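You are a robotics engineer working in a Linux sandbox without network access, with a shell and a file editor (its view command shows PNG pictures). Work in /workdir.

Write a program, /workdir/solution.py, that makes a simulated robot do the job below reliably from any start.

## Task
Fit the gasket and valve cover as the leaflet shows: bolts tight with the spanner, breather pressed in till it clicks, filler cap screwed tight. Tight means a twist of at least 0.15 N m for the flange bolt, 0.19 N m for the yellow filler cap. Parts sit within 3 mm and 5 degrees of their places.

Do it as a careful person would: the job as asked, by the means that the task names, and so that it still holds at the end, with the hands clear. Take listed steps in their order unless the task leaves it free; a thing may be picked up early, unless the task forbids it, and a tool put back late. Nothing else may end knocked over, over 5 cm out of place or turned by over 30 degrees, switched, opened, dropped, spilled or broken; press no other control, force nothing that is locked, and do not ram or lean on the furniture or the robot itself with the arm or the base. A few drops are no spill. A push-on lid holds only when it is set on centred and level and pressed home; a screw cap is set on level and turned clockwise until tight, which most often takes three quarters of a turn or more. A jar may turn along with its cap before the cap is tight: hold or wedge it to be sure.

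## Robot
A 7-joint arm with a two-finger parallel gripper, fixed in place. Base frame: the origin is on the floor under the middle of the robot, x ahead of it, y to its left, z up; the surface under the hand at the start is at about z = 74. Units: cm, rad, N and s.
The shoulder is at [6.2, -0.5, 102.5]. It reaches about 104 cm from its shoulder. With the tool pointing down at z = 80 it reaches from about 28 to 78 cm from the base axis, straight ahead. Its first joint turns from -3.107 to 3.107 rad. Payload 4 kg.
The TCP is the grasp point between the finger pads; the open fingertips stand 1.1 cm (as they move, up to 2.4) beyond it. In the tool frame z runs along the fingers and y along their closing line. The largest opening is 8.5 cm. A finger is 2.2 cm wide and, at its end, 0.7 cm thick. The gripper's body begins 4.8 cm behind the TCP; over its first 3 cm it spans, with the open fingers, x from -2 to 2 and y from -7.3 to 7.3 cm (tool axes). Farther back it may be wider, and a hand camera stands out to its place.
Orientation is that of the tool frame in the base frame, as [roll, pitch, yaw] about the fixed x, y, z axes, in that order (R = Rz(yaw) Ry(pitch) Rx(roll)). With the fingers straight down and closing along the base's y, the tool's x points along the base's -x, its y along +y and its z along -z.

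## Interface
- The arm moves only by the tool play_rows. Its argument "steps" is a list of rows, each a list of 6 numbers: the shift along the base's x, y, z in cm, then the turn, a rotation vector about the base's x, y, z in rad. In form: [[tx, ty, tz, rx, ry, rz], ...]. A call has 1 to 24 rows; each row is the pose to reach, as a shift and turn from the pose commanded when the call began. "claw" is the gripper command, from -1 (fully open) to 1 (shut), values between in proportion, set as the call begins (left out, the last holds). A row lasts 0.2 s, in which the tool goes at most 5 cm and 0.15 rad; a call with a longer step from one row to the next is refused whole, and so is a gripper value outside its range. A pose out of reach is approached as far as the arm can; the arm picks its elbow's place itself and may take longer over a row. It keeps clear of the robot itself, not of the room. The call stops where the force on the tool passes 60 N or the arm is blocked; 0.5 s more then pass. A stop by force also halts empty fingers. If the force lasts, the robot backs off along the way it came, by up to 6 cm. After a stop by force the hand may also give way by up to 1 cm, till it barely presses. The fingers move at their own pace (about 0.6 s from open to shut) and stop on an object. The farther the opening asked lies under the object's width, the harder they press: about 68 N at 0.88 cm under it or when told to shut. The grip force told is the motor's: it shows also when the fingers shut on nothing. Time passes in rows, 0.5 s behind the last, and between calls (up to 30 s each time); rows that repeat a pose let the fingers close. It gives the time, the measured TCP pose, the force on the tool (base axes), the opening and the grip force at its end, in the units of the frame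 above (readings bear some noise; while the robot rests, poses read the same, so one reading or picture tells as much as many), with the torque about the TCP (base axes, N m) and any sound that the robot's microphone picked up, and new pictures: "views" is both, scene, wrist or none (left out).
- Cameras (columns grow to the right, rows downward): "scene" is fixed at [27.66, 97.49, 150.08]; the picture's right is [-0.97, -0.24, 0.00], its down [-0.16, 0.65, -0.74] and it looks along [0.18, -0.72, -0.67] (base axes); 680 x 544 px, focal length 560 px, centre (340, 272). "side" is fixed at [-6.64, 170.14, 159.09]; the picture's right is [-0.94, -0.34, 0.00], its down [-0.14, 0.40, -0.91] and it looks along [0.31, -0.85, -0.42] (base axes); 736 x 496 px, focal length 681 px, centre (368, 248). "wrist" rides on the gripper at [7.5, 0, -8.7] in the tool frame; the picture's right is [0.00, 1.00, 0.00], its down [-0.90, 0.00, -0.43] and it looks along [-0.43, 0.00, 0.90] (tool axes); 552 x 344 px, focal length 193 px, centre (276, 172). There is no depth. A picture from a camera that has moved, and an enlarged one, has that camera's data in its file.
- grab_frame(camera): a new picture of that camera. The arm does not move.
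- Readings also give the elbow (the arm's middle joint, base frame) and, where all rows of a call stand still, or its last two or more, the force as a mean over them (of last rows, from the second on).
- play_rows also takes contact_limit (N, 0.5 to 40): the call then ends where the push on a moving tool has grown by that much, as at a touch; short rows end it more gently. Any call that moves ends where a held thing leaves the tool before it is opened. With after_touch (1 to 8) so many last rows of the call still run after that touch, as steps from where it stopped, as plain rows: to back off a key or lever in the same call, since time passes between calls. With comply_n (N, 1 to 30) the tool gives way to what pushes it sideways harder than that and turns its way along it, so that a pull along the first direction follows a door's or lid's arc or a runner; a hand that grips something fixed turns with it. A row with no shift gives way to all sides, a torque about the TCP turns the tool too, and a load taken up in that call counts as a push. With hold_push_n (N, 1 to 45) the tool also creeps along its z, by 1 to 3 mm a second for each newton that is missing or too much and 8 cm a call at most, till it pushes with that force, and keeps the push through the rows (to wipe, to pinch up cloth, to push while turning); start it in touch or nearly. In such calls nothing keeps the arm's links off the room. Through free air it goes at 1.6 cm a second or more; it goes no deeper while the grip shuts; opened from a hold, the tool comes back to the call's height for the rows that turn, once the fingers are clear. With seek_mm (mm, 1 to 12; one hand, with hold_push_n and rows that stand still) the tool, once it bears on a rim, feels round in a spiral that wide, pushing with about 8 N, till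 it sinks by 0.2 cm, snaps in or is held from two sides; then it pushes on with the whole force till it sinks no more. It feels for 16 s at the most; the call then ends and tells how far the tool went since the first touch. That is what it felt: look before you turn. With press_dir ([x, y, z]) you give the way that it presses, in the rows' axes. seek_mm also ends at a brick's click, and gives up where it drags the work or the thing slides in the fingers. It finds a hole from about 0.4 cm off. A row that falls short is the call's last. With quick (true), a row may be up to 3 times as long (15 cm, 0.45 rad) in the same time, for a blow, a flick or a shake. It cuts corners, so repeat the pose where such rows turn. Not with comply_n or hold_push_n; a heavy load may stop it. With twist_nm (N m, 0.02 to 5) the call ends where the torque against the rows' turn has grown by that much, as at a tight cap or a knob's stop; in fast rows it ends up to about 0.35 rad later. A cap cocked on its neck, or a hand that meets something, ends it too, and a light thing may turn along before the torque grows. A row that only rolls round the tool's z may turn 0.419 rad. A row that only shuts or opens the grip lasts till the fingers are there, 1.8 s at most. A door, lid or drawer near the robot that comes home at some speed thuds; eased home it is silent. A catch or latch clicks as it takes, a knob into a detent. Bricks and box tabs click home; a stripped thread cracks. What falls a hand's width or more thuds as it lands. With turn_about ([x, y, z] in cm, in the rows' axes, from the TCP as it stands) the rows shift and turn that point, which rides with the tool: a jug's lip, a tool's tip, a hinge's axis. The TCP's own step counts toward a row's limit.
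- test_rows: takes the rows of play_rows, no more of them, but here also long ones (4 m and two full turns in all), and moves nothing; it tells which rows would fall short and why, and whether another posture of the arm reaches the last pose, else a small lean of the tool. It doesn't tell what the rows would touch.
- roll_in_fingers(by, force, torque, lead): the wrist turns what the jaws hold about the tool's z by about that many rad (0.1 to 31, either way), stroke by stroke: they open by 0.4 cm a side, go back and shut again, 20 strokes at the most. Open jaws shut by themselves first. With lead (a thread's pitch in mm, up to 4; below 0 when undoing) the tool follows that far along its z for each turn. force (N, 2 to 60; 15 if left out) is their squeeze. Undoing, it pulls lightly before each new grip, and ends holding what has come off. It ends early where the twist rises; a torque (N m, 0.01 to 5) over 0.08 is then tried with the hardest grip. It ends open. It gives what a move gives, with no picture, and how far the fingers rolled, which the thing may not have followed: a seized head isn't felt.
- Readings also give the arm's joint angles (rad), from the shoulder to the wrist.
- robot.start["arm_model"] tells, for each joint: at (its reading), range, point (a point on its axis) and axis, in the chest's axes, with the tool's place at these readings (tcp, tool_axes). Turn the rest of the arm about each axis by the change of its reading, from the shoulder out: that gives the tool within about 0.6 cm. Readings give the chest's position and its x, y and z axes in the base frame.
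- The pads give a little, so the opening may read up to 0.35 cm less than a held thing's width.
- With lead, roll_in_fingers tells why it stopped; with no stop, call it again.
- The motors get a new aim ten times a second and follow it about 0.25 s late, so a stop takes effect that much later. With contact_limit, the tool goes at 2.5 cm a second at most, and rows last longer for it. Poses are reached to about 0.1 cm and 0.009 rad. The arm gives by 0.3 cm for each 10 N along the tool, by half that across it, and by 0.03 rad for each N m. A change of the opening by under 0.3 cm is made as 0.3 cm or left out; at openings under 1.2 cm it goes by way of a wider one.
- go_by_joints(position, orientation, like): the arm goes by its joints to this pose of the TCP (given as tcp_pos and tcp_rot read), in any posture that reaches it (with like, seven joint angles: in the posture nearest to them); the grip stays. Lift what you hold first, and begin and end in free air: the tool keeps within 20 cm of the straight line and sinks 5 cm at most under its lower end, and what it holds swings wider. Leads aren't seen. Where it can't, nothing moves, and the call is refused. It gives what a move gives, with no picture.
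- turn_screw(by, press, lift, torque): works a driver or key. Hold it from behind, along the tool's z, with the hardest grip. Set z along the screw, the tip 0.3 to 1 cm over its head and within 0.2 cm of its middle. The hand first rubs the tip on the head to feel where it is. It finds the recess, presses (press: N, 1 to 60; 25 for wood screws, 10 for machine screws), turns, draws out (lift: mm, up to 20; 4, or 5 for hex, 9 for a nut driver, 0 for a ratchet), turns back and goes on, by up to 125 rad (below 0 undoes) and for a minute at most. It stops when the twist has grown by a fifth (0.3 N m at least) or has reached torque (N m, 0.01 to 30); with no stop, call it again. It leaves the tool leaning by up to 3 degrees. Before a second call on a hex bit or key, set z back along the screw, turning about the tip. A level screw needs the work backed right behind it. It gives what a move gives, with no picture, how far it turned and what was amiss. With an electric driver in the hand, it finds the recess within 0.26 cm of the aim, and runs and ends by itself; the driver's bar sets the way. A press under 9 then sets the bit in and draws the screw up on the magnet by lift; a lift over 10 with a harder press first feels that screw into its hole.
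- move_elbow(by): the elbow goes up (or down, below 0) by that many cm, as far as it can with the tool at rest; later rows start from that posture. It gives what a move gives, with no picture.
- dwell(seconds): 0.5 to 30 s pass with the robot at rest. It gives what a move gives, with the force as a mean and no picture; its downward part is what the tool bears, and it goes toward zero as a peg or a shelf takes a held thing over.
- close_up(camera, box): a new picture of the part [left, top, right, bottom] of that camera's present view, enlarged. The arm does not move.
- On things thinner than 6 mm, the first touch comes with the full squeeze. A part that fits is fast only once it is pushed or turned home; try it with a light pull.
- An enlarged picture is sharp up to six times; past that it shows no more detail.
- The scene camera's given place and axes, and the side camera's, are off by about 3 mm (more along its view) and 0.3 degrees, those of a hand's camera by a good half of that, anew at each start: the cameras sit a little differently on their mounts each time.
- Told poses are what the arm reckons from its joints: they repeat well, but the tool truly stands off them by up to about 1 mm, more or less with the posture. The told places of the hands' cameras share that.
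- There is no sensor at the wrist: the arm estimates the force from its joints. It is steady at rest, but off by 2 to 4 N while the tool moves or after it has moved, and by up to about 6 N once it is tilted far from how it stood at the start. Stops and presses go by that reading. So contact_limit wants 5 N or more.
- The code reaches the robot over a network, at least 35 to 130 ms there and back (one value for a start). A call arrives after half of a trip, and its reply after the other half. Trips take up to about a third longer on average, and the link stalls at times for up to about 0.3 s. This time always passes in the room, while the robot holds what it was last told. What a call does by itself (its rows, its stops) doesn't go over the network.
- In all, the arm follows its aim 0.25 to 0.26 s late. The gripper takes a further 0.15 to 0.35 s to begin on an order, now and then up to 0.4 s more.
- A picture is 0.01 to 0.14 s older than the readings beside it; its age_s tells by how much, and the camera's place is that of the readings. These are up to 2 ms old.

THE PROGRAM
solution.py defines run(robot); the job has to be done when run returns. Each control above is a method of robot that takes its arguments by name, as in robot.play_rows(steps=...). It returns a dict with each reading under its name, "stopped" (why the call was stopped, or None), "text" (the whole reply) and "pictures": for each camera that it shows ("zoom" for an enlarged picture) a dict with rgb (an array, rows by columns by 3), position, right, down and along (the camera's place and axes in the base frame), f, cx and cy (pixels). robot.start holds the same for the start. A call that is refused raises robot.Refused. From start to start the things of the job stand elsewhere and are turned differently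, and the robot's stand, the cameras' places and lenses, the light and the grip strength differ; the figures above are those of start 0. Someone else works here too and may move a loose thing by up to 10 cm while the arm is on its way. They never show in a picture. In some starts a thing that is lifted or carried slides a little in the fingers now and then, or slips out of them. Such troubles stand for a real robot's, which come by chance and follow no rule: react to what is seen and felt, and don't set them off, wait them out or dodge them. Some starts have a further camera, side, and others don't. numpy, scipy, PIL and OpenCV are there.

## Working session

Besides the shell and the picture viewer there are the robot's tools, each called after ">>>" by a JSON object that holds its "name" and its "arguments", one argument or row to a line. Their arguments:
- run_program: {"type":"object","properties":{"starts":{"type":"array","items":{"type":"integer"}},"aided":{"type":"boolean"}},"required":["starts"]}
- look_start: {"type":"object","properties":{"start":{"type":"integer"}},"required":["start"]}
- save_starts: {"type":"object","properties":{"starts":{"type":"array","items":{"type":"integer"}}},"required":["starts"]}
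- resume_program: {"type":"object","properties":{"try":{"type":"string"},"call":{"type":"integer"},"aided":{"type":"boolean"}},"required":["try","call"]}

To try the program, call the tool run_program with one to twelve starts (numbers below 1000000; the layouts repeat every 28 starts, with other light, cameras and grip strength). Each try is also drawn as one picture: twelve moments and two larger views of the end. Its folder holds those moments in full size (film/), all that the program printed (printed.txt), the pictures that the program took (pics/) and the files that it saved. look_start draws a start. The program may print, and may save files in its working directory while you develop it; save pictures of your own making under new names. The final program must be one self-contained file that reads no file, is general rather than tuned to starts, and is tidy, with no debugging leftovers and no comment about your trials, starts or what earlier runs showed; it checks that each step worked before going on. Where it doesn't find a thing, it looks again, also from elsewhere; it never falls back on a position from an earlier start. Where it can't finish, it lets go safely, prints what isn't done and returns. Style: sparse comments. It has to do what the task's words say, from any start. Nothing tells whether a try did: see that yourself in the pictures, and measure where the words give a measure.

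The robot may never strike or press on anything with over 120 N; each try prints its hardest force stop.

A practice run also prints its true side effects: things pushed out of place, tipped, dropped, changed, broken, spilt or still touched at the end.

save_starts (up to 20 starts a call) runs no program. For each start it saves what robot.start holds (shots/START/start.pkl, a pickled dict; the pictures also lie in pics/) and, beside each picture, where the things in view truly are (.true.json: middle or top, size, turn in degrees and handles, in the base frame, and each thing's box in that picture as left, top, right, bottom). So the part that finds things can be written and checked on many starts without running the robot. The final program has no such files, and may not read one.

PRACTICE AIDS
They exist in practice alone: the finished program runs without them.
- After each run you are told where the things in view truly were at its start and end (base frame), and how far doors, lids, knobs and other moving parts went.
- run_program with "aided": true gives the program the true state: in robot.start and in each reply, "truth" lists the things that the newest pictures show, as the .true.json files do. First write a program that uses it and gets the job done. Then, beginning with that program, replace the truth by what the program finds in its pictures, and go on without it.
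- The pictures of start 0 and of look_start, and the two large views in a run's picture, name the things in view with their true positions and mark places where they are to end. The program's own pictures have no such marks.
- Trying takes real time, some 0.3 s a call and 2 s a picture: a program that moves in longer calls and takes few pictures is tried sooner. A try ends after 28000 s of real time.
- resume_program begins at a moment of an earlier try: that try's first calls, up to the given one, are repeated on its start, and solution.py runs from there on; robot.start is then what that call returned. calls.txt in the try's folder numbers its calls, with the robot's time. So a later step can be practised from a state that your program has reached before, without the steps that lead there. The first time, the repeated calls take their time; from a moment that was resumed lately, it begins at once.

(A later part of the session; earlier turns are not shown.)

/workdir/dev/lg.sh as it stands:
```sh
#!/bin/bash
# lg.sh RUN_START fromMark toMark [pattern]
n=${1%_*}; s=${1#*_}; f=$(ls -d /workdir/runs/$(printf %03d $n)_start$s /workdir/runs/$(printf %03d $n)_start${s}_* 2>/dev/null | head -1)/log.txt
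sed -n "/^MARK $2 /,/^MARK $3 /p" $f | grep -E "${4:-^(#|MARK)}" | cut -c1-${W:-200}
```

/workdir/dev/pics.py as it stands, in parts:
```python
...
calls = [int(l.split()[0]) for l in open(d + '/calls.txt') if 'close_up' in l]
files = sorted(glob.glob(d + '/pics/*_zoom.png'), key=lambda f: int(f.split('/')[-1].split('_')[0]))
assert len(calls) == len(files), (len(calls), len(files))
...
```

View /workdir/runs/051_start161/film.png

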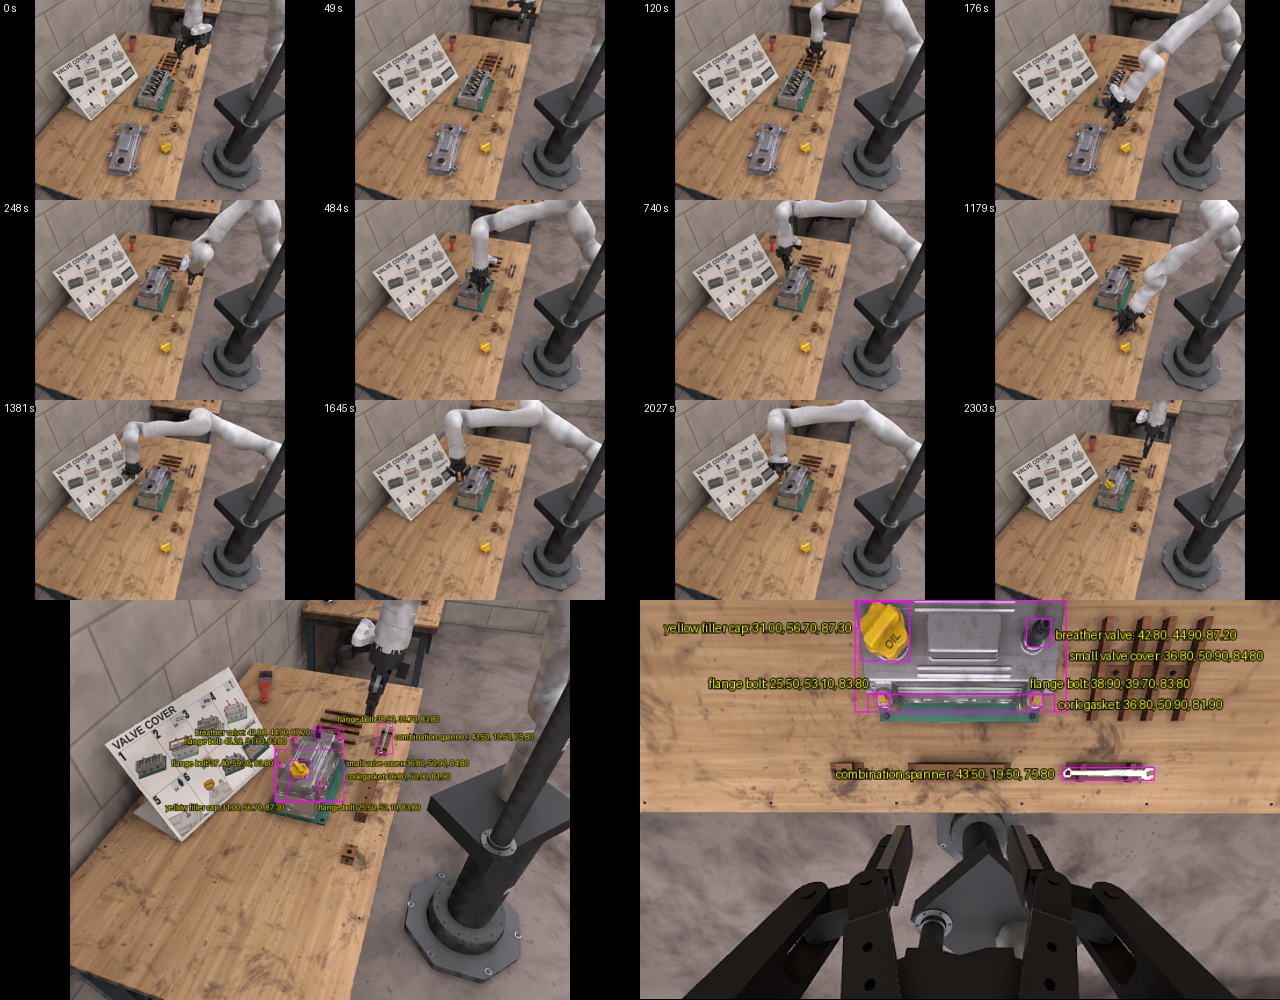

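```bash
cd /workdir && cat dev/pics.py; grep -n roll_in runs/051_start161/calls.txt | awk '{printf "%s ", $1}' | sed 's/[0-9]*://g'; echo; ls runs/051_start161/pics | grep png | tr '\n' ' ' | sed 's/_zoom.png//g' | cut -c1-1200
```

```text
import sys, glob, cv2, numpy as np
d = '/workdir/runs/' + sys.argv[1]
calls = [int(l.split()[0]) for l in open(d + '/calls.txt') if 'close_up' in l]
files = sorted(glob.glob(d + '/pics/*_zoom.png'), key=lambda f: int(f.split('/')[-1].split('_')[0]))
assert len(calls) == len(files), (len(calls), len(files))
a, b = map(int, sys.argv[2].split('-'))
ims = []
for c, f in zip(calls, files):
    if a <= c <= b:
        im = cv2.resize(cv2.imread(f), (400, 250)); cv2.putText(im, str(c), (4, 16), 0, 0.55, (255, 255, 0), 2); ims.append(im)
ims = ims[:16]
ims += [ims[0] * 0] * (-len(ims) % 4)
cv2.imwrite('/workdir/dev/v.png', np.vstack([np.hstack(ims[i:i + 4]) for i in range(0, len(ims), 4)]))
150 153 155 158 160 197 199 201 204 206 275 278 280 283 285 477 479 481 484 488 
000_scene.png 000_side.png 000_wrist.png 001 004 005 006 009 012 015 017 018 019 020 023 024 025 026 029 033 041 044 048 049 053 054 059 060 068 069 077 078 079 080 083 084 085 086 090 091 094 095 101 102 112 113 122 123 124 125 128 129 130 131 133 136 141 144 153 167 168 169 170 172 173 174 175 200 202 208 211 218 254 256 260 263 267 273 276 281 286 302 339 345 351 354 358 360 366 368 372 376 393 411 413 415 418 420 424 428 432 445 449 461 464 469 474 482 485 490 493 498 504 506 510 513 519 554 556 559 563 568 570 572 586 588 597 599 612 614 616 631 633 636 638 646 648 668 671 681 683 685 697 699 713 715 727 729 731 750 752 761 763 764 765 766 767 780 786 788 791 794 801 805 811 832 835 840 844 849 
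```

```bash
cd /workdir && python3 dev/pics.py 051_start161 318-400 && awk '$1>=318 && $1<=372 {printf "%s:%s:%s ", $1,$2,substr($4,1,5)}' runs/051_start161/calls.txt
```

```text
318:1164.2:close 319:1166.2:play_ 320:1170.2:go_by 321:1174.3:go_by 322:1174.4:close 323:1176.9:play_ 324:1178.7:play_ 325:1178.9:close 326:1181.4:play_ 327:1182.9:play_ 328:1184.4:play_ 329:1190.0:play_ 330:1195.5:play_ 331:1199.1:play_ 332:1204.7:play_ 333:1210.1:play_ 334:1215.5:play_ 335:1221.0:play_ 336:1223.2:play_ 337:1226.6:go_by 338:1229.6:go_by 339:1231.3:play_ 340:1231.4:close 341:1232.7:play_ 342:1233.7:play_ 343:1239.1:play_ 344:1240.6:play_ 345:1242.7:play_ 346:1243.9:play_ 347:1246.2:play_ 348:1247.7:play_ 349:1249.0:play_ 350:1253.4:go_by 351:1257.7:go_by 352:1259.0:play_ 353:1260.6:play_ 354:1262.2:play_ 355:1264.3:play_ 356:1266.7:go_by 357:1266.8:close 358:1268.6:go_by 359:1268.8:close 360:1271.3:go_by 361:1271.5:close 362:1274.0:go_by 363:1276.5:go_by 364:1276.6:close 365:1282.1:go_by 366:1282.2:close 367:1283.6:play_ 368:1285.8:go_by 369:1287.7:play_ 370:1287.8:close 371:1299.8:play_ 372:1304.6:go_by 
```

View /workdir/dev/v.png

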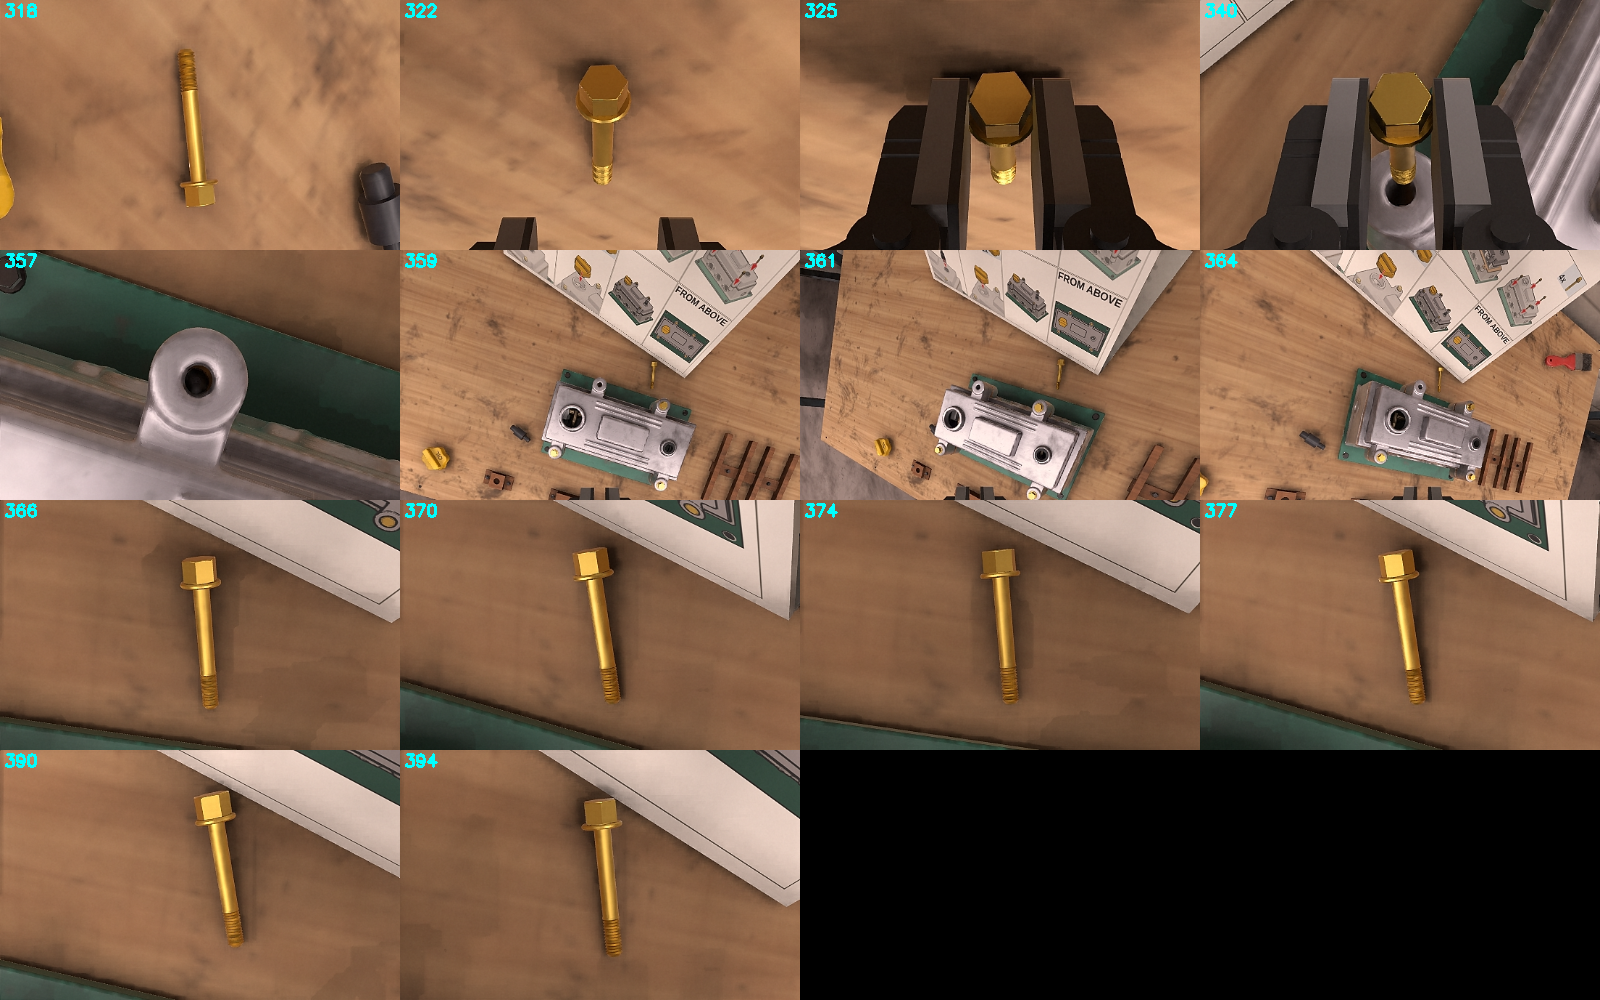

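```bash
cd /workdir && for r in 032 043 044 048 049 050 051; do cat runs/${r}_start*/printed.txt; done | grep -E "^(put|lay|tighten|press|screw|find|stand)" | sed -E 's/bolt [0-9]/bolt N/' | sort | uniq -c | sort -rn | head -40; grep -l "does not stand in its hole" runs/*/printed.txt runs/*/log.txt 2>/dev/null | head -20
```

```text
     18 put in bolt N: the bolt slipped out of the fingers
      5 screw the filler cap on: the filler cap was not gripped
      4 tighten bolt N: the spanner slipped out of the fingers
      3 put in bolt N: the bolt was not gripped
      2 screw the filler cap on: the filler cap slipped out of the fingers
      2 screw the filler cap on: the filler cap does not come free
      2 lay the gasket: the gasket slipped out of the fingers
      2 lay the cover: the cover slipped out of the fingers
      1 tighten bolt N: the spanner cannot be brought to its place
      1 screw the filler cap on: the filler cap is not on its neck
      1 put the spanner back: the spanner slipped out of the fingers
      1 put in bolt N: the bolt has shifted in the fingers
      1 put in bolt N: the bolt does not stand in its hole
      1 put in bolt N: the bolt cannot be reached
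      1 lay the cover: the cover is no longer where it was
runs/024_start11/printed.txt
runs/024_start13/printed.txt
runs/024_start17/printed.txt
runs/027_start9/printed.txt
runs/032_start90/printed.txt
runs/032_start95/printed.txt
runs/051_start161/printed.txt
runs/024_start11/log.txt
runs/024_start13/log.txt
runs/024_start17/log.txt
runs/027_start9/log.txt
runs/032_start90/log.txt
runs/032_start95/log.txt
```

```bash
cd /workdir && grep -n "class Likeness" -A42 solution.py; grep -n "def bolt_holds" -A22 solution.py; grep -n "def upright_at" -A6 solution.py; grep -n "DEV" src/i_job.py src/h_hand.py | cut -c1-200 | head -40
```

```text
835:class Likeness:
836-    """The edges that a held thing showed the hand camera when it was gripped."""
837-
838-    def __init__(self, view, pieces):
839-        field = edge_field(view.rgb)
840-        uv = np.argwhere(shadow(view, pieces, 10) & (np.linalg.norm(field, axis=2) > 0.55))[:, ::-1]
841-        uv = DICE.permutation(uv)[:2500]
842-        depth = surface(view, pieces, uv, 0.15)
843-        keep = depth < surface(view, finger_pieces(view.opening, view.tool), uv, 0.08)
844-        self.pads = Pose(Z * (fingertip(view.opening) - 0.5))
845-        self.points = (view.tool * self.pads).inv()(view.pose.p + view.ray(uv[keep]) * depth[keep, None])
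846-        self.edges = field[uv[keep, 1], uv[keep, 0]]
847-
848-    def slide(self, view):
849-        """How the thing has moved in the tool's frame since then."""
850-        frame, loose = view.tool * self.pads, np.array([0.5, 0.04, 0.25, 0.01, 0.2, 0.01])
851-
852-        def score(field, n, rows):
853-            seen = sample(field, view.project(frame(posed(rows, self.points[:n]))))
854-            return (seen * self.edges[:n]).mean((1, 2)) / (1 + 0.01 * ((rows / loose) ** 2).sum(1))
855-
856-        rough, fine = partial(score, edge_field(view.rgb, 3), 250), partial(score, edge_field(view.rgb), 1200)
857-        still = np.zeros((1, 6))
858-        rows = breed(rough, DICE.normal(size=(3000, 6)) * loose, loose / 6, 5)
859-        best = breed(fine, np.vstack([rows, still]), loose / 12, 12, 12, 8)[:1]
860-        ends = frame(posed(np.vstack([still, best]), self.points)) - view.pose.p
861-        shown = np.linalg.norm(np.cross(unit(ends[0]), ends[1]), axis=1).max()
862-        return self.pads * nudge(best[0] * (shown > 0.13)) * self.pads.inv()
863-
864-
865-# ---------------------------------------------------------------- how the things look
866-
867-BENCH_COLOUR = np.array([0.430, 0.333, 0.237])
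868-
869-
870-def ramp(x, zero, one):
871-    return np.clip((x - zero) / (one - zero), 0, 1)
872-
873-
874-def hues(rgb):
875-    """Logarithms of red over green and of green over blue."""
876-    c = np.log(cv2.GaussianBlur(rgb.astype(np.float32), (0, 0), 0.6) + 3)
877-    return c[..., 0] - c[..., 1], c[..., 1] - c[..., 2]
1602:def upright_at(point):
1603-    return [Pose(point, rot(Z * a) @ UPRIGHT) for a in np.radians(np.arange(0, 360, 15))]
1604-
1605-
1606-# ---------------------------------------------------------------- taking and setting down
1607-
1608-LIFTING_REACH = 82
src/i_job.py:64:        say('laid', part.name, seat.inv() * free, seat.inv() * level.pose, level.quality, coloured(views, part, seat), part.apart(level.pose, seat), part.apart(free, level.pose), dev_e
src/i_job.py:86:        say('nudge', over, point, bool(way))  # DEV
src/i_job.py:93:            last()  # DEV
src/i_job.py:132:        say('lower', hand.thing.p - seat.p)  # DEV
src/i_job.py:145:                say('over', lean, way[2])  # DEV
src/i_job.py:153:        last()  # DEV
src/i_job.py:172:            hand.picture(); say('aim', dev_err(bolt, hand.thing), (hand.thing(BOLT_TIP) - mouth))  # DEV
src/i_job.py:174:                say('drop', hand.thing.p - standing.p); last()  # DEV
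src/i_job.py:176:            say('SEEK', hand.thing(BOLT_TIP) - mouth)  # DEV
src/i_job.py:196:            say('rolled', rolled, bool(stop))  # DEV
src/i_job.py:218:        say('down?', guess.p[2] - boss, fit.pose.p[2] - boss, fit.quality)  # DEV
src/i_job.py:294:            say('swing', np.array(swing))  # DEV
src/i_job.py:327:        say('felt', self.jaw_height)  # DEV
src/i_job.py:338:            say('engage', sway, jaws(yaw, 0).R.T @ (arm.pose.p - home.p), arm.force)  # DEV
src/i_job.py:353:        say('stroke', np.degrees([yaw, end]), np.round(twists[3:], 2))  # DEV
src/i_job.py:362:            last(); say('BINDS', eased - yaw)  # DEV
src/i_job.py:386:            say('hex', centre - self.mouths[k], np.degrees([start, yaw]))  # DEV
src/i_job.py:397:            if not engaged or not firm and n % 4 == 3 or DEV.get('feel'):  # DEV
src/i_job.py:398:                self.feel_height(k, jaws, yaw)  # DEV
src/i_job.py:399:                continue  # DEV
src/i_job.py:410:        say('pressed', arm.heard, arm.force[2] - start, tru('breather'))  # DEV
src/i_job.py:419:        say('aim', dev_err(breather, hand.thing))  # DEV
src/i_job.py:423:        say('left', hand.thing.p - goal.p)  # DEV
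src/i_job.py:427:        say("at", hand.thing.p - goal.p)  # DEV
src/i_job.py:435:        if "snap" in arm.heard and not DEV.get('top'):  # DEV
src/i_job.py:436:            return  # DEV
src/i_job.py:437:        arm.heard = ""  # DEV
src/i_job.py:445:            say('top press', height)  # DEV
src/i_job.py:459:            say('cap sits?', thing.p - neck, thing.R[:, 2])  # DEV
src/i_job.py:471:        say('aim', dev_err(cap, hand.thing), hand.thing.p - goal.p)  # DEV
src/i_job.py:483:            last()  # DEV
src/i_job.py:490:        last(); say('wound', start - arm.roll, float(twist), tru('cap'))  # DEV
src/i_job.py:535:                    dev_trouble(name, trouble)  # DEV
src/i_job.py:544:    robot = DevRobot(robot)  # DEV
src/i_job.py:547:    steps = dev_steps(job, steps)  # DEV
src/i_job.py:556:    dev_end(undone)  # DEV
src/h_hand.py:139:        say('aside', part.name, len(places), bool(choice), (self.bench.top.inv() * thing).p)  # DEV
src/h_hand.py:148:        dev_mark(DEV['job'], 'stuck')  # DEV
src/h_hand.py:189:        say('rake', part.name, shift, pose.R[:, 2])  # DEV
src/h_hand.py:194:        last()  # DEV
```

```bash
cd /workdir && for r in 043 048 049 050; do for d in runs/${r}_start*; do n=$(grep -c SEEK $d/log.txt); m=$(grep -c " drop " $d/log.txt); [ $n -gt 0 ] && echo "$d seek $n drops $m"; done; done; grep -h -B1 -A2 SEEK runs/050_start145/log.txt | cut -c1-220 | head -30; echo; grep -h -B1 -A2 SEEK runs/050_start152/log.txt | cut -c1-220 | head -30; sed -n 160,182p src/i_job.py
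```

```text
runs/050_start145 seek 4 drops 3
runs/050_start152 seek 5 drops 4
192 521.7 play {'contact_limit': 6} [73.01, 12.7, 88.09] [-3.058, -1.375, 1.229] F [-0.9, -1.0, 0.4] T [-0.19, 0.39, -0.22] o 1.29 85.9 stopped in row 19: the force on the tool changed by as much as was asked  lower/inse
# SEEK [-0.04, -0.06, -2.28]
193 522.9 play {} [73.08, 12.77, 90.93] [-3.065, -1.375, 1.236] F [-0.9, -1.0, -0.7] T [0.26, 0.61, -0.11] o 1.29 86.2   insert_bolt/fit_bolt q [-0.314, 1.183, -0.087, 1.15, -1.351, 1.401, 2.299]
PIC 73 wrist ['picture', 'watch', 'insert_bolt', 'fit_bolt']
--
198 527.3 play {'contact_limit': 6} [73.3, 12.81, 90.41] [-3.067, -1.459, 1.233] F [-0.8, -2.0, 2.2] T [-0.28, 0.52, -0.18] o 1.29 85.5 stopped in row 5: the force on the tool changed by as much as was asked  lower/inser
# SEEK [0.28, 0.08, 0.22]
199 528.5 play {} [73.28, 12.79, 90.64] [-3.068, -1.459, 1.234] F [-1.2, -2.2, 1.4] T [-0.25, 0.54, -0.4] o 1.29 86.0   insert_bolt/fit_bolt q [-0.339, 1.237, -0.129, 1.134, -1.382, 1.428, 2.347]
PIC 75 wrist ['picture', 'watch', 'insert_bolt', 'fit_bolt']
--
205 534.1 play {'contact_limit': 6} [73.09, 12.93, 90.39] [-3.102, -1.47, 1.277] F [-1.4, -2.4, 2.5] T [-0.1, 0.5, -0.4] o 1.29 85.3 stopped in row 5: the force on the tool changed by as much as was asked  lower/insert_b
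# SEEK [0.09, 0.25, 0.21]
206 535.0 play {} [73.08, 12.94, 90.65] [-3.039, -1.464, 1.215] F [-1.2, -2.1, 1.2] T [-0.12, 0.65, -0.36] o 1.29 85.8   insert_bolt/fit_bolt q [-0.34, 1.243, -0.136, 1.126, -1.374, 1.436, 2.342]
PIC 77 wrist ['picture', 'watch', 'insert_bolt', 'fit_bolt']
--
211 539.7 play {'contact_limit': 6} [72.85, 12.82, 90.39] [-3.051, -1.471, 1.215] F [-1.1, -2.0, 2.4] T [-0.32, 0.6, -0.38] o 1.29 85.4 stopped in row 5: the force on the tool changed by as much as was asked  lower/inser
# SEEK [-0.15, 0.14, 0.21]
212 540.6 play {} [72.87, 12.82, 90.63] [-3.052, -1.469, 1.218] F [-1.2, -2.3, 1.1] T [-0.21, 0.45, -0.39] o 1.29 85.7   insert_bolt/fit_bolt q [-0.349, 1.237, -0.145, 1.154, -1.381, 1.424, 2.365]
PIC 79 wrist ['picture', 'watch', 'insert_bolt', 'fit_bolt']

188 385.9 play {'contact_limit': 6} [53.77, 24.95, 90.49] [3.112, -1.473, -0.23] F [0.1, -1.4, 2.3] T [0.11, 0.21, 0.3] o 1.31 65.5 stopped in row 4: the force on the tool changed by as much as was asked  lower/insert_bo
# SEEK [-0.03, -0.03, 0.09]
189 386.8 play {} [53.82, 24.94, 90.89] [3.108, -1.473, -0.225] F [0.8, -1.0, 2.0] T [0.11, 0.3, 0.2] o 1.31 65.2   insert_bolt/fit_bolt q [1.086, 0.997, 0.028, 2.079, -1.339, -1.435, 0.063]
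PIC 76 wrist ['picture', 'watch', 'insert_bolt', 'fit_bolt']
--
196 392.9 play {'contact_limit': 6} [54.0, 25.02, 90.61] [3.042, -1.491, -0.164] F [-0.5, -2.1, 1.8] T [0.0, 0.16, 0.36] o 1.31 65.6 stopped in row 4: the force on the tool changed by as much as was asked  lower/insert_b
# SEEK [0.2, -0.0, 0.25]
197 393.8 play {} [54.02, 25.05, 90.79] [3.032, -1.482, -0.153] F [0.6, -2.0, 0.4] T [-0.01, 0.05, 0.33] o 1.31 66.0   insert_bolt/fit_bolt q [1.089, 1.009, 0.035, 2.065, -1.342, -1.438, 0.07]
PIC 78 wrist ['picture', 'watch', 'insert_bolt', 'fit_bolt']
--
204 400.0 play {'contact_limit': 6} [54.0, 25.17, 90.65] [-3.089, -1.471, -0.314] F [1.0, -1.6, 3.0] T [0.17, 0.25, 0.32] o 1.31 65.7 stopped in row 4: the force on the tool changed by as much as was asked  lower/insert_
# SEEK [0.12, 0.17, 0.14]
205 401.0 play {} [53.98, 25.16, 90.97] [-3.093, -1.47, -0.312] F [0.8, -2.2, 1.0] T [0.15, 0.14, 0.32] o 1.31 65.7   insert_bolt/fit_bolt q [1.089, 0.995, 0.033, 2.066, -1.344, -1.426, 0.068]
PIC 80 wrist ['picture', 'watch', 'insert_bolt', 'fit_bolt']
--
211 406.3 play {'contact_limit': 6} [53.76, 25.14, 90.64] [-3.089, -1.47, -0.316] F [0.6, -0.5, 2.6] T [0.11, 0.18, 0.12] o 1.31 65.5 stopped in row 4: the force on the tool changed by as much as was asked  lower/insert_
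# SEEK [-0.11, 0.16, 0.12]
212 407.2 play {} [53.75, 25.15, 91.0] [-3.086, -1.471, -0.318] F [0.0, -2.1, 1.3] T [0.07, 0.09, 0.35] o 1.31 65.6   insert_bolt/fit_bolt q [1.094, 0.993, 0.033, 2.072, -1.349, -1.426, 0.065]
PIC 82 wrist ['picture', 'watch', 'insert_bolt', 'fit_bolt']
--
217 411.4 play {'contact_limit': 6} [53.66, 25.06, 90.62] [3.109, -1.473, -0.231] F [-0.4, -2.8, 2.3] T [0.14, 0.13, 0.65] o 1.31 66.1 stopped in row 4: the force on the tool changed by as much as was asked  lower/insert
# SEEK [-0.26, 0.03, 0.11]
218 412.4 play {} [53.67, 25.05, 91.05] [3.109, -1.473, -0.231] F [-0.2, -1.8, 1.0] T [0.13, 0.17, 0.35] o 1.31 65.5   insert_bolt/fit_bolt q [1.098, 0.993, 0.037, 2.075, -1.351, -1.426, 0.068]
PIC 84 wrist ['picture', 'watch', 'insert_bolt', 'fit_bolt']

    def insert_bolt(self, k):
        arm, bench, hand, mouth = self.arm, self.bench, self.hand, self.mouths[k]
        goals, standing = upright_at(mouth + 1.3 * Z), Pose(mouth + THREAD * Z, UPRIGHT)
        if np.linalg.norm((bench.lost.get(bolt, ORIGIN) - mouth)[:2]) < 3 and bench.look(mouth, 20):
            if Fit([arm.snap(mouth, margin=2.5)], BOLT_HEAD, standing, (0.4, 0.3, 0.3, 0.4, 0, 0), 0.4).quality > 0.5:
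                del bench.lost[bolt]
                return bench.fitted[bolt].append(standing)
        hand.take(bolt, towards(goals))
        goal = hand.carry(goals)
        for aside in [ORIGIN] + [0.22 * heading(a) for a in np.arange(6) * np.pi / 3]:
            hand.steer(goal.shifted(3.3 * Z + aside), BOLT_TIP)
            hand.picture(); say('aim', dev_err(bolt, hand.thing), (hand.thing(BOLT_TIP) - mouth))  # DEV
            if hand.lower(goal, 6, beyond=0.6) < 0.5:
                say('drop', hand.thing.p - standing.p); last()  # DEV
                return self.fix(bolt, self.withdraw(hand.width + 1.4), standing)
            say('SEEK', hand.thing(BOLT_TIP) - mouth)  # DEV
            arm.shift((goal.p[2] + 3.5 - hand.thing.p[2]) * Z)
            hand.watch()
        raise Trouble("the bolt did not go into its hole")

    def run_down(self, k):
        """Turns a bolt in with a light grip, only as far as it runs freely."""
```

```bash
cd /workdir && python3 dev/pv.py 50_145 70-77 && cp dev/v.png dev/v1.png && python3 dev/pv.py 50_152 72-79 && cp dev/v.png dev/v2.png; W=200 dev/lg.sh 50_145 180 222 | cut -c1-170 | grep -v "^PIC" | head -50
```

```text
(no output)
```

View /workdir/dev/v1.png

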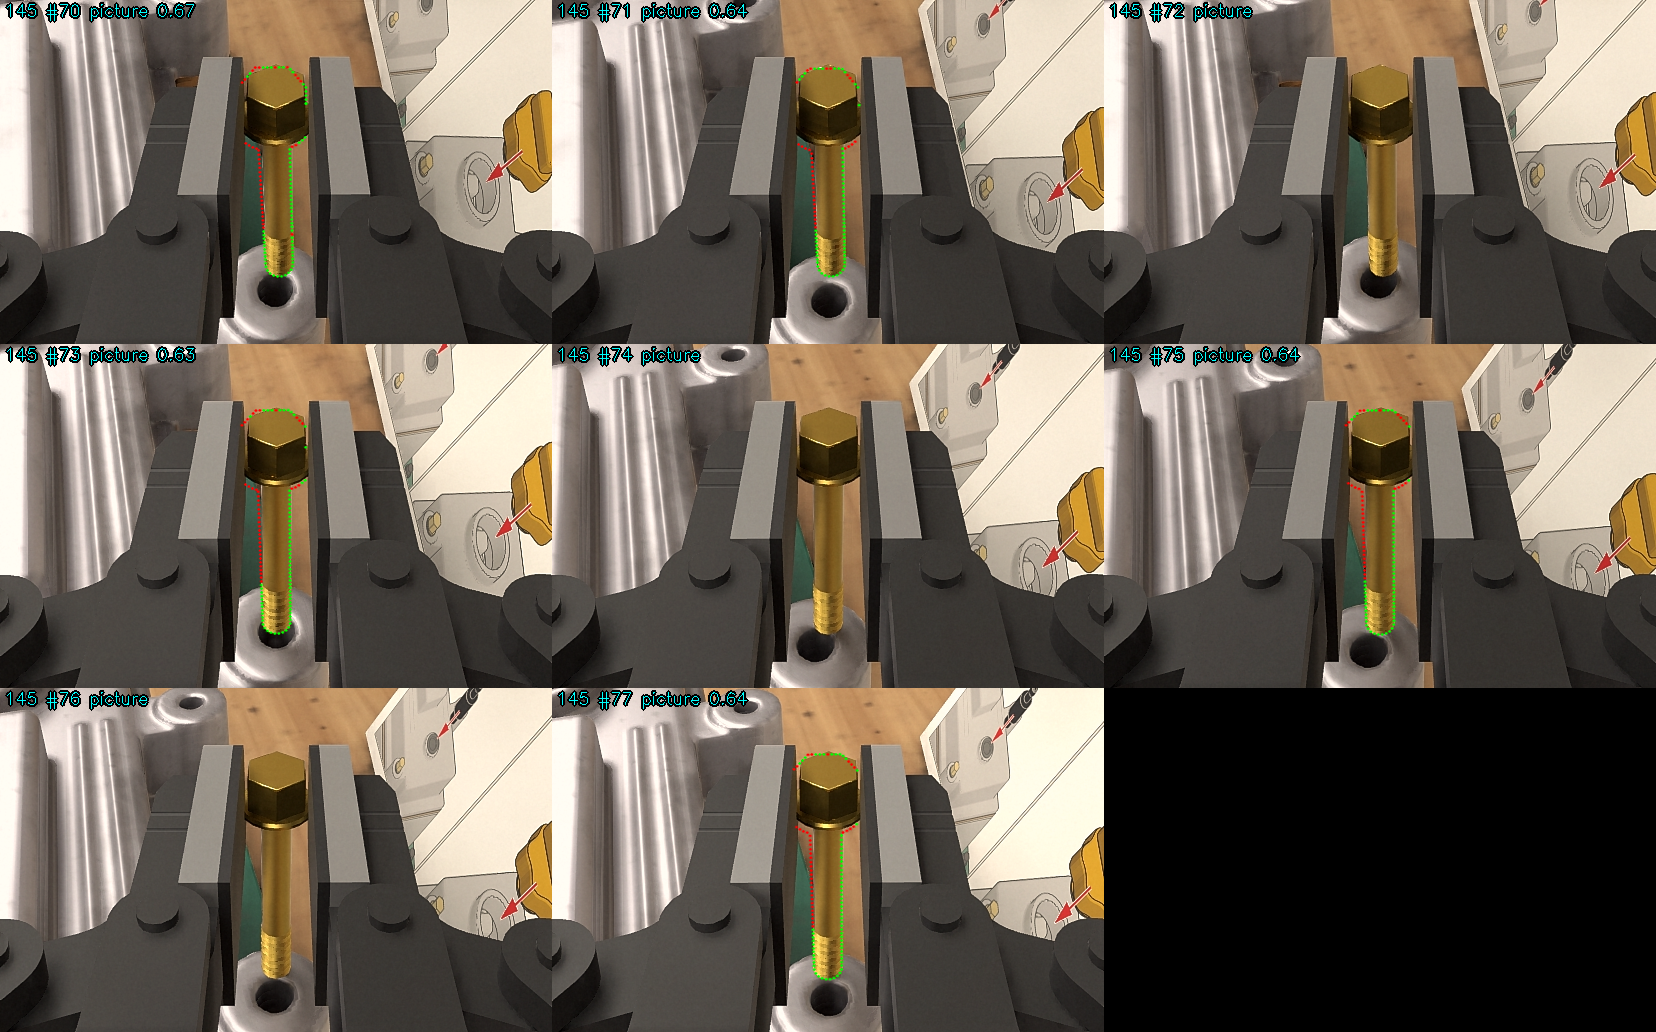

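View /workdir/dev/v2.png

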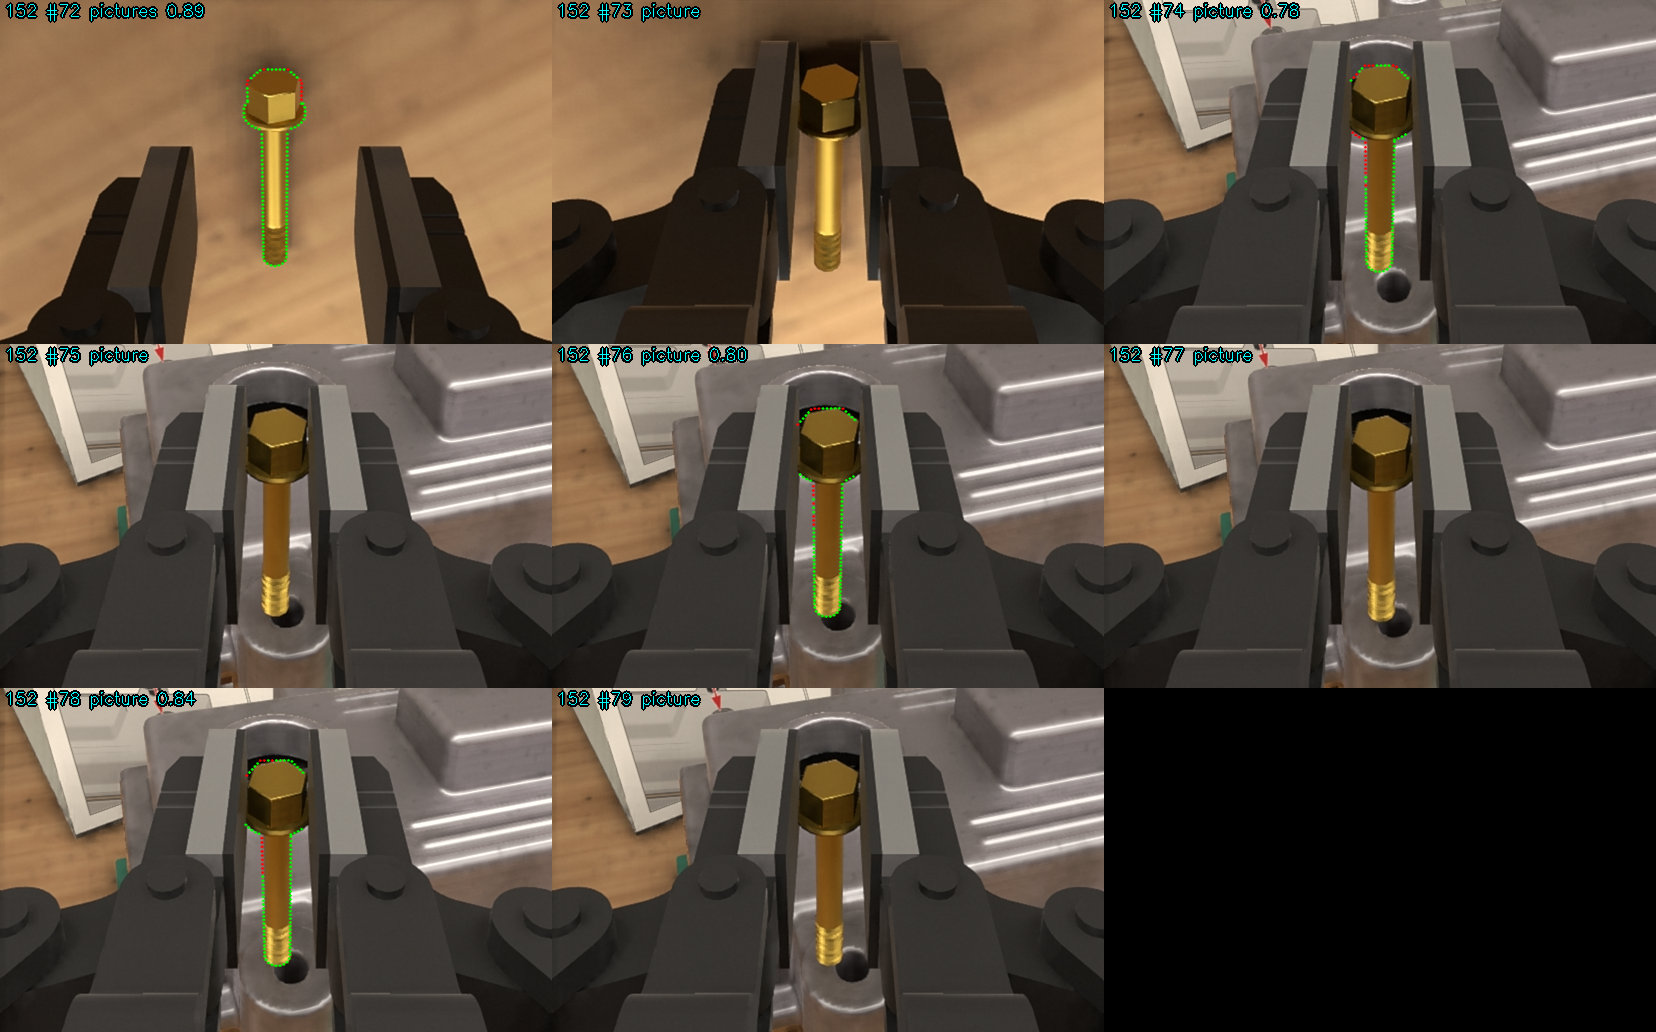

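```bash
cd /workdir && grep -n -E "^# (aim|laid|drop|SEEK|STEP|step)" runs/050_start152/log.txt | cut -c1-230 | head -24; cat dev/pv.py | head -40; grep -n "def dev_err" -A14 src/z_dev.py
```

```text
84:# laid gasket <[-0.01, 0.15, -0.09] [0.1, -0.3, 0.1]> <[-0.02, 0.12, 0.0] [0.0, 0.0, 0.1]> 0.89 0.83802676 0.15 0.16 gas? []
129:# laid cover <[0.06, 0.06, -0.2] [-0.2, 0.0, -0.0]> <[0.04, 0.09, 0.0] [0.0, 0.0, -0.0]> 0.66 0.9415693 0.1 0.26 cov? []
257:# aim bol? [0.04, -0.02, 0.3]
260:# SEEK [-0.03, -0.03, 0.09]
269:# aim bol? [0.18, -0.01, 0.3]
272:# SEEK [0.2, -0.0, 0.25]
281:# aim bol? [0.19, 0.16, 0.35]
284:# SEEK [0.12, 0.17, 0.14]
292:# aim bol? [-0.05, 0.21, 0.34]
295:# SEEK [-0.11, 0.16, 0.12]
302:# aim bol? [-0.19, 0.03, 0.26]
305:# SEEK [-0.26, 0.03, 0.11]
314:# aim bol? [-0.05, -0.23, 0.26]
317:# drop [-0.02, -0.25, 0.19]
336:# laid cover <[0.05, 0.05, -0.22] [-0.3, 0.1, -0.0]> <[0.02, 0.09, 0.0] [0.0, 0.0, 0.0]> 0.64 0.93904525 0.09 0.3 cov? []
423:# aim bol? [0.03, 0.0, 0.27]
426:# drop [0.04, -0.03, 0.32]
520:# aim bol? [-0.03, -0.05, 0.31]
523:# drop [-0.02, -0.14, 0.34]
618:# aim bol? [-0.02, 0.0, 0.29]
621:# drop [0.02, -0.01, 0.68]
982:# aim bre?
1090:# aim fil? [0.11, 0.01, -0.1]
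# usage: pv.py RUN n1 n2 a-b ... [-c cols] [-k scale] [-raw]
exec(open('/workdir/dev/u.py').read())
a=sys.argv[1:];cols=3;k=1.0;raw=False
if '-c' in a: i=a.index('-c');cols=int(a[i+1]);del a[i:i+2]
if '-k' in a: i=a.index('-k');k=float(a[i+1]);del a[i:i+2]
if '-raw' in a: a.remove('-raw');raw=True
ims=[];run=None
for t in a:
    if '_' in t:
        n,s=t.split('_');run=os.path.basename(glob.glob('/workdir/runs/%03d_start%s'%(int(n),s))[0] if glob.glob('/workdir/runs/%03d_start%s'%(int(n),s)) else glob.glob('/workdir/runs/%03d_*'%int(n))[0]);F={}
        try:
            f=open(rundir(run)+'/fits.pkl','rb')
            while True:
                rec,q,p,R=pickle.load(f)
                for m in {r[0] for r in rec}: F[m]=([r for r in rec if r[0]==m],q)
        except (EOFError,FileNotFoundError): pass
        N=len(glob.glob(rundir(run)+'/v[0-9]*.pkl'))
        continue
    ns=range(N-int(t[1:])+1,N+1) if t[0]=='L' else range(int(t.split('-')[0]),int(t.split('-')[-1])+1)
    for n in ns:
        v=pic(run,n);kk=k*552/v.rgb.shape[1] if v.rgb.shape[0]<400 else k*344/v.rgb.shape[0]*1.28
        im=cv2.resize(v.rgb,None,fx=kk,fy=kk,interpolation=cv2.INTER_CUBIC if kk>=1 else cv2.INTER_AREA);q=''
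        if n in F and not raw:
            q='%.2f'%F[n][1]
            for _,P,Q,W in F[n][0]:
                for p,qq,w in zip(P,Q,W):
                    good=w>.2 and np.linalg.norm(p-qq)<2
                    cv2.circle(im,tuple(np.round(((p+.5)*kk-.5)*16).astype(int).tolist()),12,(0,255,0) if good else (255,0,0),-1,cv2.LINE_AA,4)
        h=int(344*k);o=max(0,(im.shape[0]-h)//2);im=im[o:o+h]
        ims.append(lab(im,'%s #%d %s %s'%(run[9:],n,[w for w in v.who if w not in('tiles','<listcomp>')][0],q)))
show(ims,cols)
63:def dev_err(part, pose, frame=None):
64-    c = pose(part.shape.middle * ([1, 0, 0] if part is spanner else 1)); T = tru(part.name)
65-    if not T: return part.name[:3] + '?'
66-    t = min(T, key=lambda t: np.linalg.norm(t[0] - c)); d = np.array(t[0]) - c
67-    if frame: d = d @ frame.R
68-    return '%s(%d,%d,%d;%d)' % (part.name[:3], *np.round(d * 10), t[2])
69-def dev_enc(x):
70-    if isinstance(x, Pose): return ('POSE', x.p.tolist(), x.R.tolist())
71-    if isinstance(x, Part): return ('PART', (PARTS + (stick,)).index(x))
72-    if isinstance(x, Hold): return [('HOLD', i, HOLDS[p].index(x)) for i, p in enumerate(PARTS) if x in HOLDS[p]][0]
73-    if isinstance(x, np.ndarray): return ('ARR', x.tolist())
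74-    if isinstance(x, dict): return {dev_enc(k): dev_enc(v) for k, v in x.items() if not isinstance(v, (Arm, Bench, View, Hand))}
75-    if isinstance(x, Likeness): return ('LIKE', dev_enc(vars(x)))
76-    if isinstance(x, list): return [dev_enc(v) for v in x]
77-    if isinstance(x, np.generic): return x.item()
```

```bash
cd /workdir && grep -n "^class View" -A40 solution.py; grep -n "^class Fit" -A75 solution.py; grep -n "^class Shape" -A50 solution.py
```

```text
84:class View:
85-    def __init__(self, picture, correction=None):
86-        axes = np.column_stack([picture[k] for k in ("right", "down", "along")])
87-        u, _, vt = np.linalg.svd(axes)
88-        self.told = Pose(picture["position"], u @ vt)
89-        self.pose = self.told if correction is None else self.told * correction
90-        self.f = float(picture["f"])
91-        self.c = np.array([picture["cx"], picture["cy"]], float) - 0.5
92-        self.rgb = np.ascontiguousarray(picture["rgb"], dtype=np.uint8)
93-        self.size = np.array(self.rgb.shape[1::-1])
94-
95-    def project(self, points):
96-        q = (np.asarray(points, float) - self.pose.p) @ self.pose.R
97-        return self.c + self.f * q[..., :2] / np.maximum(q[..., 2:], 0.1)
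98-
99-    def ray(self, uv):
100-        q = (np.asarray(uv, float) - self.c) / self.f
101-        return unit(np.concatenate([q, np.ones_like(q[..., :1])], -1) @ self.pose.R.T)
102-
103-    def inside(self, uv, margin=0):
104-        return np.all((uv >= margin) & (uv <= self.size - 1 - margin), axis=-1)
105-
106-    def plan(self, frame, half, step):
107-        """The picture redrawn on the xy plane of frame: columns along x, rows along y."""
108-        xs, ys = (np.arange(-round(h / step), round(h / step) + 1) * step for h in half)
109-        gx, gy = np.meshgrid(xs, ys)
110-        uv = self.project(frame(np.stack([gx, gy, 0 * gx], -1))).astype(np.float32)
111-        return cv2.remap(self.rgb, uv[..., 0], uv[..., 1], cv2.INTER_LINEAR), self.inside(uv)
112-
113-
114-# ---------------------------------------------------------------- the arm's shape
115-
116-SHOULDER = np.array([6.0, 0.0, 102.47])
117-UPPER_ARM = np.array([0.0, -1.18, 42.07])
118-FOREARM = np.array([0.0, 1.30, 31.44])
119-HAND_LENGTH = 30.94
120-JOINT_LOW = np.array([-3.05, -2.19, -3.05, 0.08, -3.05, -2.04, -3.05])
121-JOINT_HIGH = np.array([3.05, 2.19, 3.05, 2.53, 3.05, 2.04, 3.05])
122-LEVERS = np.array([70, 70, 40, 50, 35, 35, 12])
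123-FULLY_OPEN = 8.5
124-GIVE = 0.03  # cm for each newton along the tool
593:class Fit:
594-    """The pose of a shape in some views; freedom is how far it may be off along and round its own axes.
595-
596-    quality is the share of the outline that lies on an edge.
597-    """
598-
599-    def __init__(self, views, shape, guess, freedom, reach=0.5, hiding=(), finest=0.05):
600-        freedom = np.array(freedom, float)
601-        free = np.flatnonzero(freedom)
602-        layers = []
603-        for view in views:
604-            hidden = shadow(view, list(hiding) + finger_pieces(view.opening, view.tool), 4)
605-            if shape.cue is finger_cue:
606-                hidden[:] = False
607-            layers += [(view, cue(view.rgb).astype(np.float32), pieces, hidden)
608-                       for cue, pieces in ((shape.cue, shape.pieces), (shape.rim_cue, shape.rims)) if cue]
609-        x = np.zeros(6)
610-        for r in np.geomspace(reach, finest, 6):
611-            self.edges = [Edges(view, image, guess * nudge(x), pieces, r, hidden)
612-                          for view, image, pieces, hidden in layers]
613-            weight = np.concatenate([e.weight for e in self.edges])
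614-            spread = np.concatenate([np.full(len(e.weight), max(0.3 * r * e.scale, 0.5)) for e in self.edges])
615-            for _ in range(4):
616-                miss = self.misses(guess * nudge(x)) / spread
617-                J = np.column_stack([(self.misses(guess * nudge(x + 1e-4 * np.eye(6)[k])) / spread - miss) / 1e-4
618-                                     for k in free])
619-                w = 0.25 * weight / (1 + miss ** 2 / 2) ** 2
620-                stiff = freedom[free] ** -2.0
621-                x[free] -= np.linalg.solve(J.T @ (w[:, None] * J) + np.diag(stiff), J.T @ (w * miss) + stiff * x[free])
622-        self.pose = guess * nudge(x)
623-        on_edge = (np.abs(self.misses(self.pose)) < 2.5 * spread) & (weight > 0.2)
624-        self.quality = on_edge.sum() / max(len(on_edge), 20)
625-
626-    def misses(self, pose):
627-        return np.concatenate([e.misses(pose) for e in self.edges])
628-
629-
630-def spot(view, shape, rest, cue, area, hiding=(), count=1):
631-    """Likely poses of a shape that lies as rest says, anywhere in area (frame, half sizes), best first."""
632-    frame, half = area
633-    pieces = shape.placed(rest)
634-    low, high = np.vstack(pieces).min(0), np.vstack(pieces).max(0)
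635-    middle, size = (low + high) / 2, np.linalg.norm((high - low)[:2])
636-    step = 0.25 if size > 20 else 0.1
637-    frame = frame.at_height(middle[2] + 0.2 * (high[2] - low[2]))
638-    xs, ys = (np.arange(-round(h / step), round(h / step) + 1) * step for h in half)
639-    uv = view.project(frame(np.stack(np.meshgrid(xs, ys, [0]), -1)[:, :, 0]))
640-    image = cue(view.rgb) * ~shadow(view, list(hiding) + finger_pieces(view.opening, view.tool), 2)
641-    plan = sample(image.astype(np.float32), uv) * view.inside(uv)
642-    n = int(size / 2 / step) + 7
643-    angles = np.arange(0, 2 * np.pi, min(0.17, 4 * step / size))
644-    best, turn = np.full(plan.shape, -1.0), np.zeros(plan.shape)
645-    for angle in angles:
646-        body = np.zeros((2 * n + 1,) * 2, np.uint8)
647-        for piece in pieces:
648-            xy = ((piece - middle) @ rot(Z * angle).T)[:, :2] / step + n
649-            cv2.fillConvexPoly(body, cv2.convexHull(np.round(xy * 16).astype(np.int32)), 1, shift=4)
650-        ring = cv2.dilate(body, cv2.getStructuringElement(cv2.MORPH_ELLIPSE, (11, 11))) - body
651-        score = cv2.filter2D(plan, -1, body / body.sum() - ring / ring.sum(), borderType=cv2.BORDER_CONSTANT)
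652-        turn[score > best], best = angle, np.maximum(best, score)
653-    found = []
654-    for _ in range(count):
655-        _, score, _, (col, row) = cv2.minMaxLoc(best)
656-        pose = frame * flat([xs[col], ys[row], middle[2] - frame.p[2]], turn[row, col]) * Pose(-middle) * rest
657-        found.append((score, pose))
658-        xy = ((np.vstack(pieces) - middle) @ rot(Z * turn[row, col]).T)[:, :2] / step + (col, row)
659-        cv2.fillConvexPoly(best, cv2.convexHull(np.round(xy).astype(np.int32)), -1)
660-    return found
661-
662-
663-# ---------------------------------------------------------------- matching things in any pose
664-
665-DICE = np.random.default_rng(1)
666-NOTHING, BENCH, SHEET = -1, 0, 1  # places among the known things; the cylinder head's boxes come next
667-
668-
490:class Shape:
491-    """Convex pieces that stand out by cue, and the rims of holes that stand out by rim_cue."""
492-
493-    def __init__(self, pieces=(), cue=None, rims=(), rim_cue=None):
494-        self.pieces, self.cue, self.rims, self.rim_cue = list(pieces), cue, list(rims), rim_cue
495-        self.points = np.vstack(self.pieces + self.rims)
496-        self.middle = (self.points.min(0) + self.points.max(0)) / 2
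497-
498-    def placed(self, pose):
499-        return [pose(piece) for piece in self.pieces]
500-
501-    def moved(self, pose):
502-        return Shape(self.placed(pose), self.cue, [pose(rim) for rim in self.rims], self.rim_cue)
503-
504-
505-def shadow(view, pieces, grow=0):
506-    """The part of the picture that convex pieces cover."""
507-    mask = np.zeros(view.rgb.shape[:2], np.uint8)
508-    for piece in pieces:
509-        uv = np.clip(view.project(piece), -2e4, 2e4)
510-        cv2.fillConvexPoly(mask, cv2.convexHull(np.round(uv * 16).astype(np.int32)), 1, shift=4)
511-    return cv2.dilate(mask, np.ones((2 * grow + 1,) * 2, np.uint8)) > 0
512-
513-
514-def sample(image, uv):
515-    """Values of a picture at a grid of places, which has two axes before the last."""
516-    uv = uv.astype(np.float32)
517-    return cv2.remap(image, uv[..., 0], uv[..., 1], cv2.INTER_LINEAR, borderMode=cv2.BORDER_REPLICATE)
518-
519-
520-def lookup(mask, uv):
521-    at = np.clip(np.round(uv), 0, np.array(mask.shape[1::-1]) - 1).astype(int)
522-    return mask[at[..., 1], at[..., 0]]
523-
524-
525-def outline(view, pose, pieces):
526-    """Points on the outline of the pieces, and the outward normals in the picture."""
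527-    points, normals = [], []
528-    for piece in pieces:
529-        uv = view.project(pose(piece))
530-        loop = cv2.convexHull(uv.astype(np.float32), returnPoints=False)[:, 0]
531-        loop = np.r_[loop, loop[0]]
532-        sides = np.diff(uv[loop], axis=0)
533-        run = np.r_[0, np.cumsum(np.linalg.norm(sides, axis=1) + 1e-9)]
534-        n = int(np.clip(run[-1] / 4, 14, 300))
535-        at = (np.arange(n) + 0.5) * run[-1] / n
536-        points.append(np.column_stack([np.interp(at, run, piece[loop, k]) for k in range(3)]))
537-        normals.append(unit(sides[np.searchsorted(run, at) - 1][:, ::-1] * [1, -1] + 1e-9))
538-    points, normals = np.vstack(points), np.vstack(normals)
539-    uv, body = view.project(pose(points)), shadow(view, [pose(piece) for piece in pieces])
540-    keep = view.inside(uv, 2) & ~lookup(body, uv + 2 * normals) & ~lookup(body, uv + 4 * normals)
```

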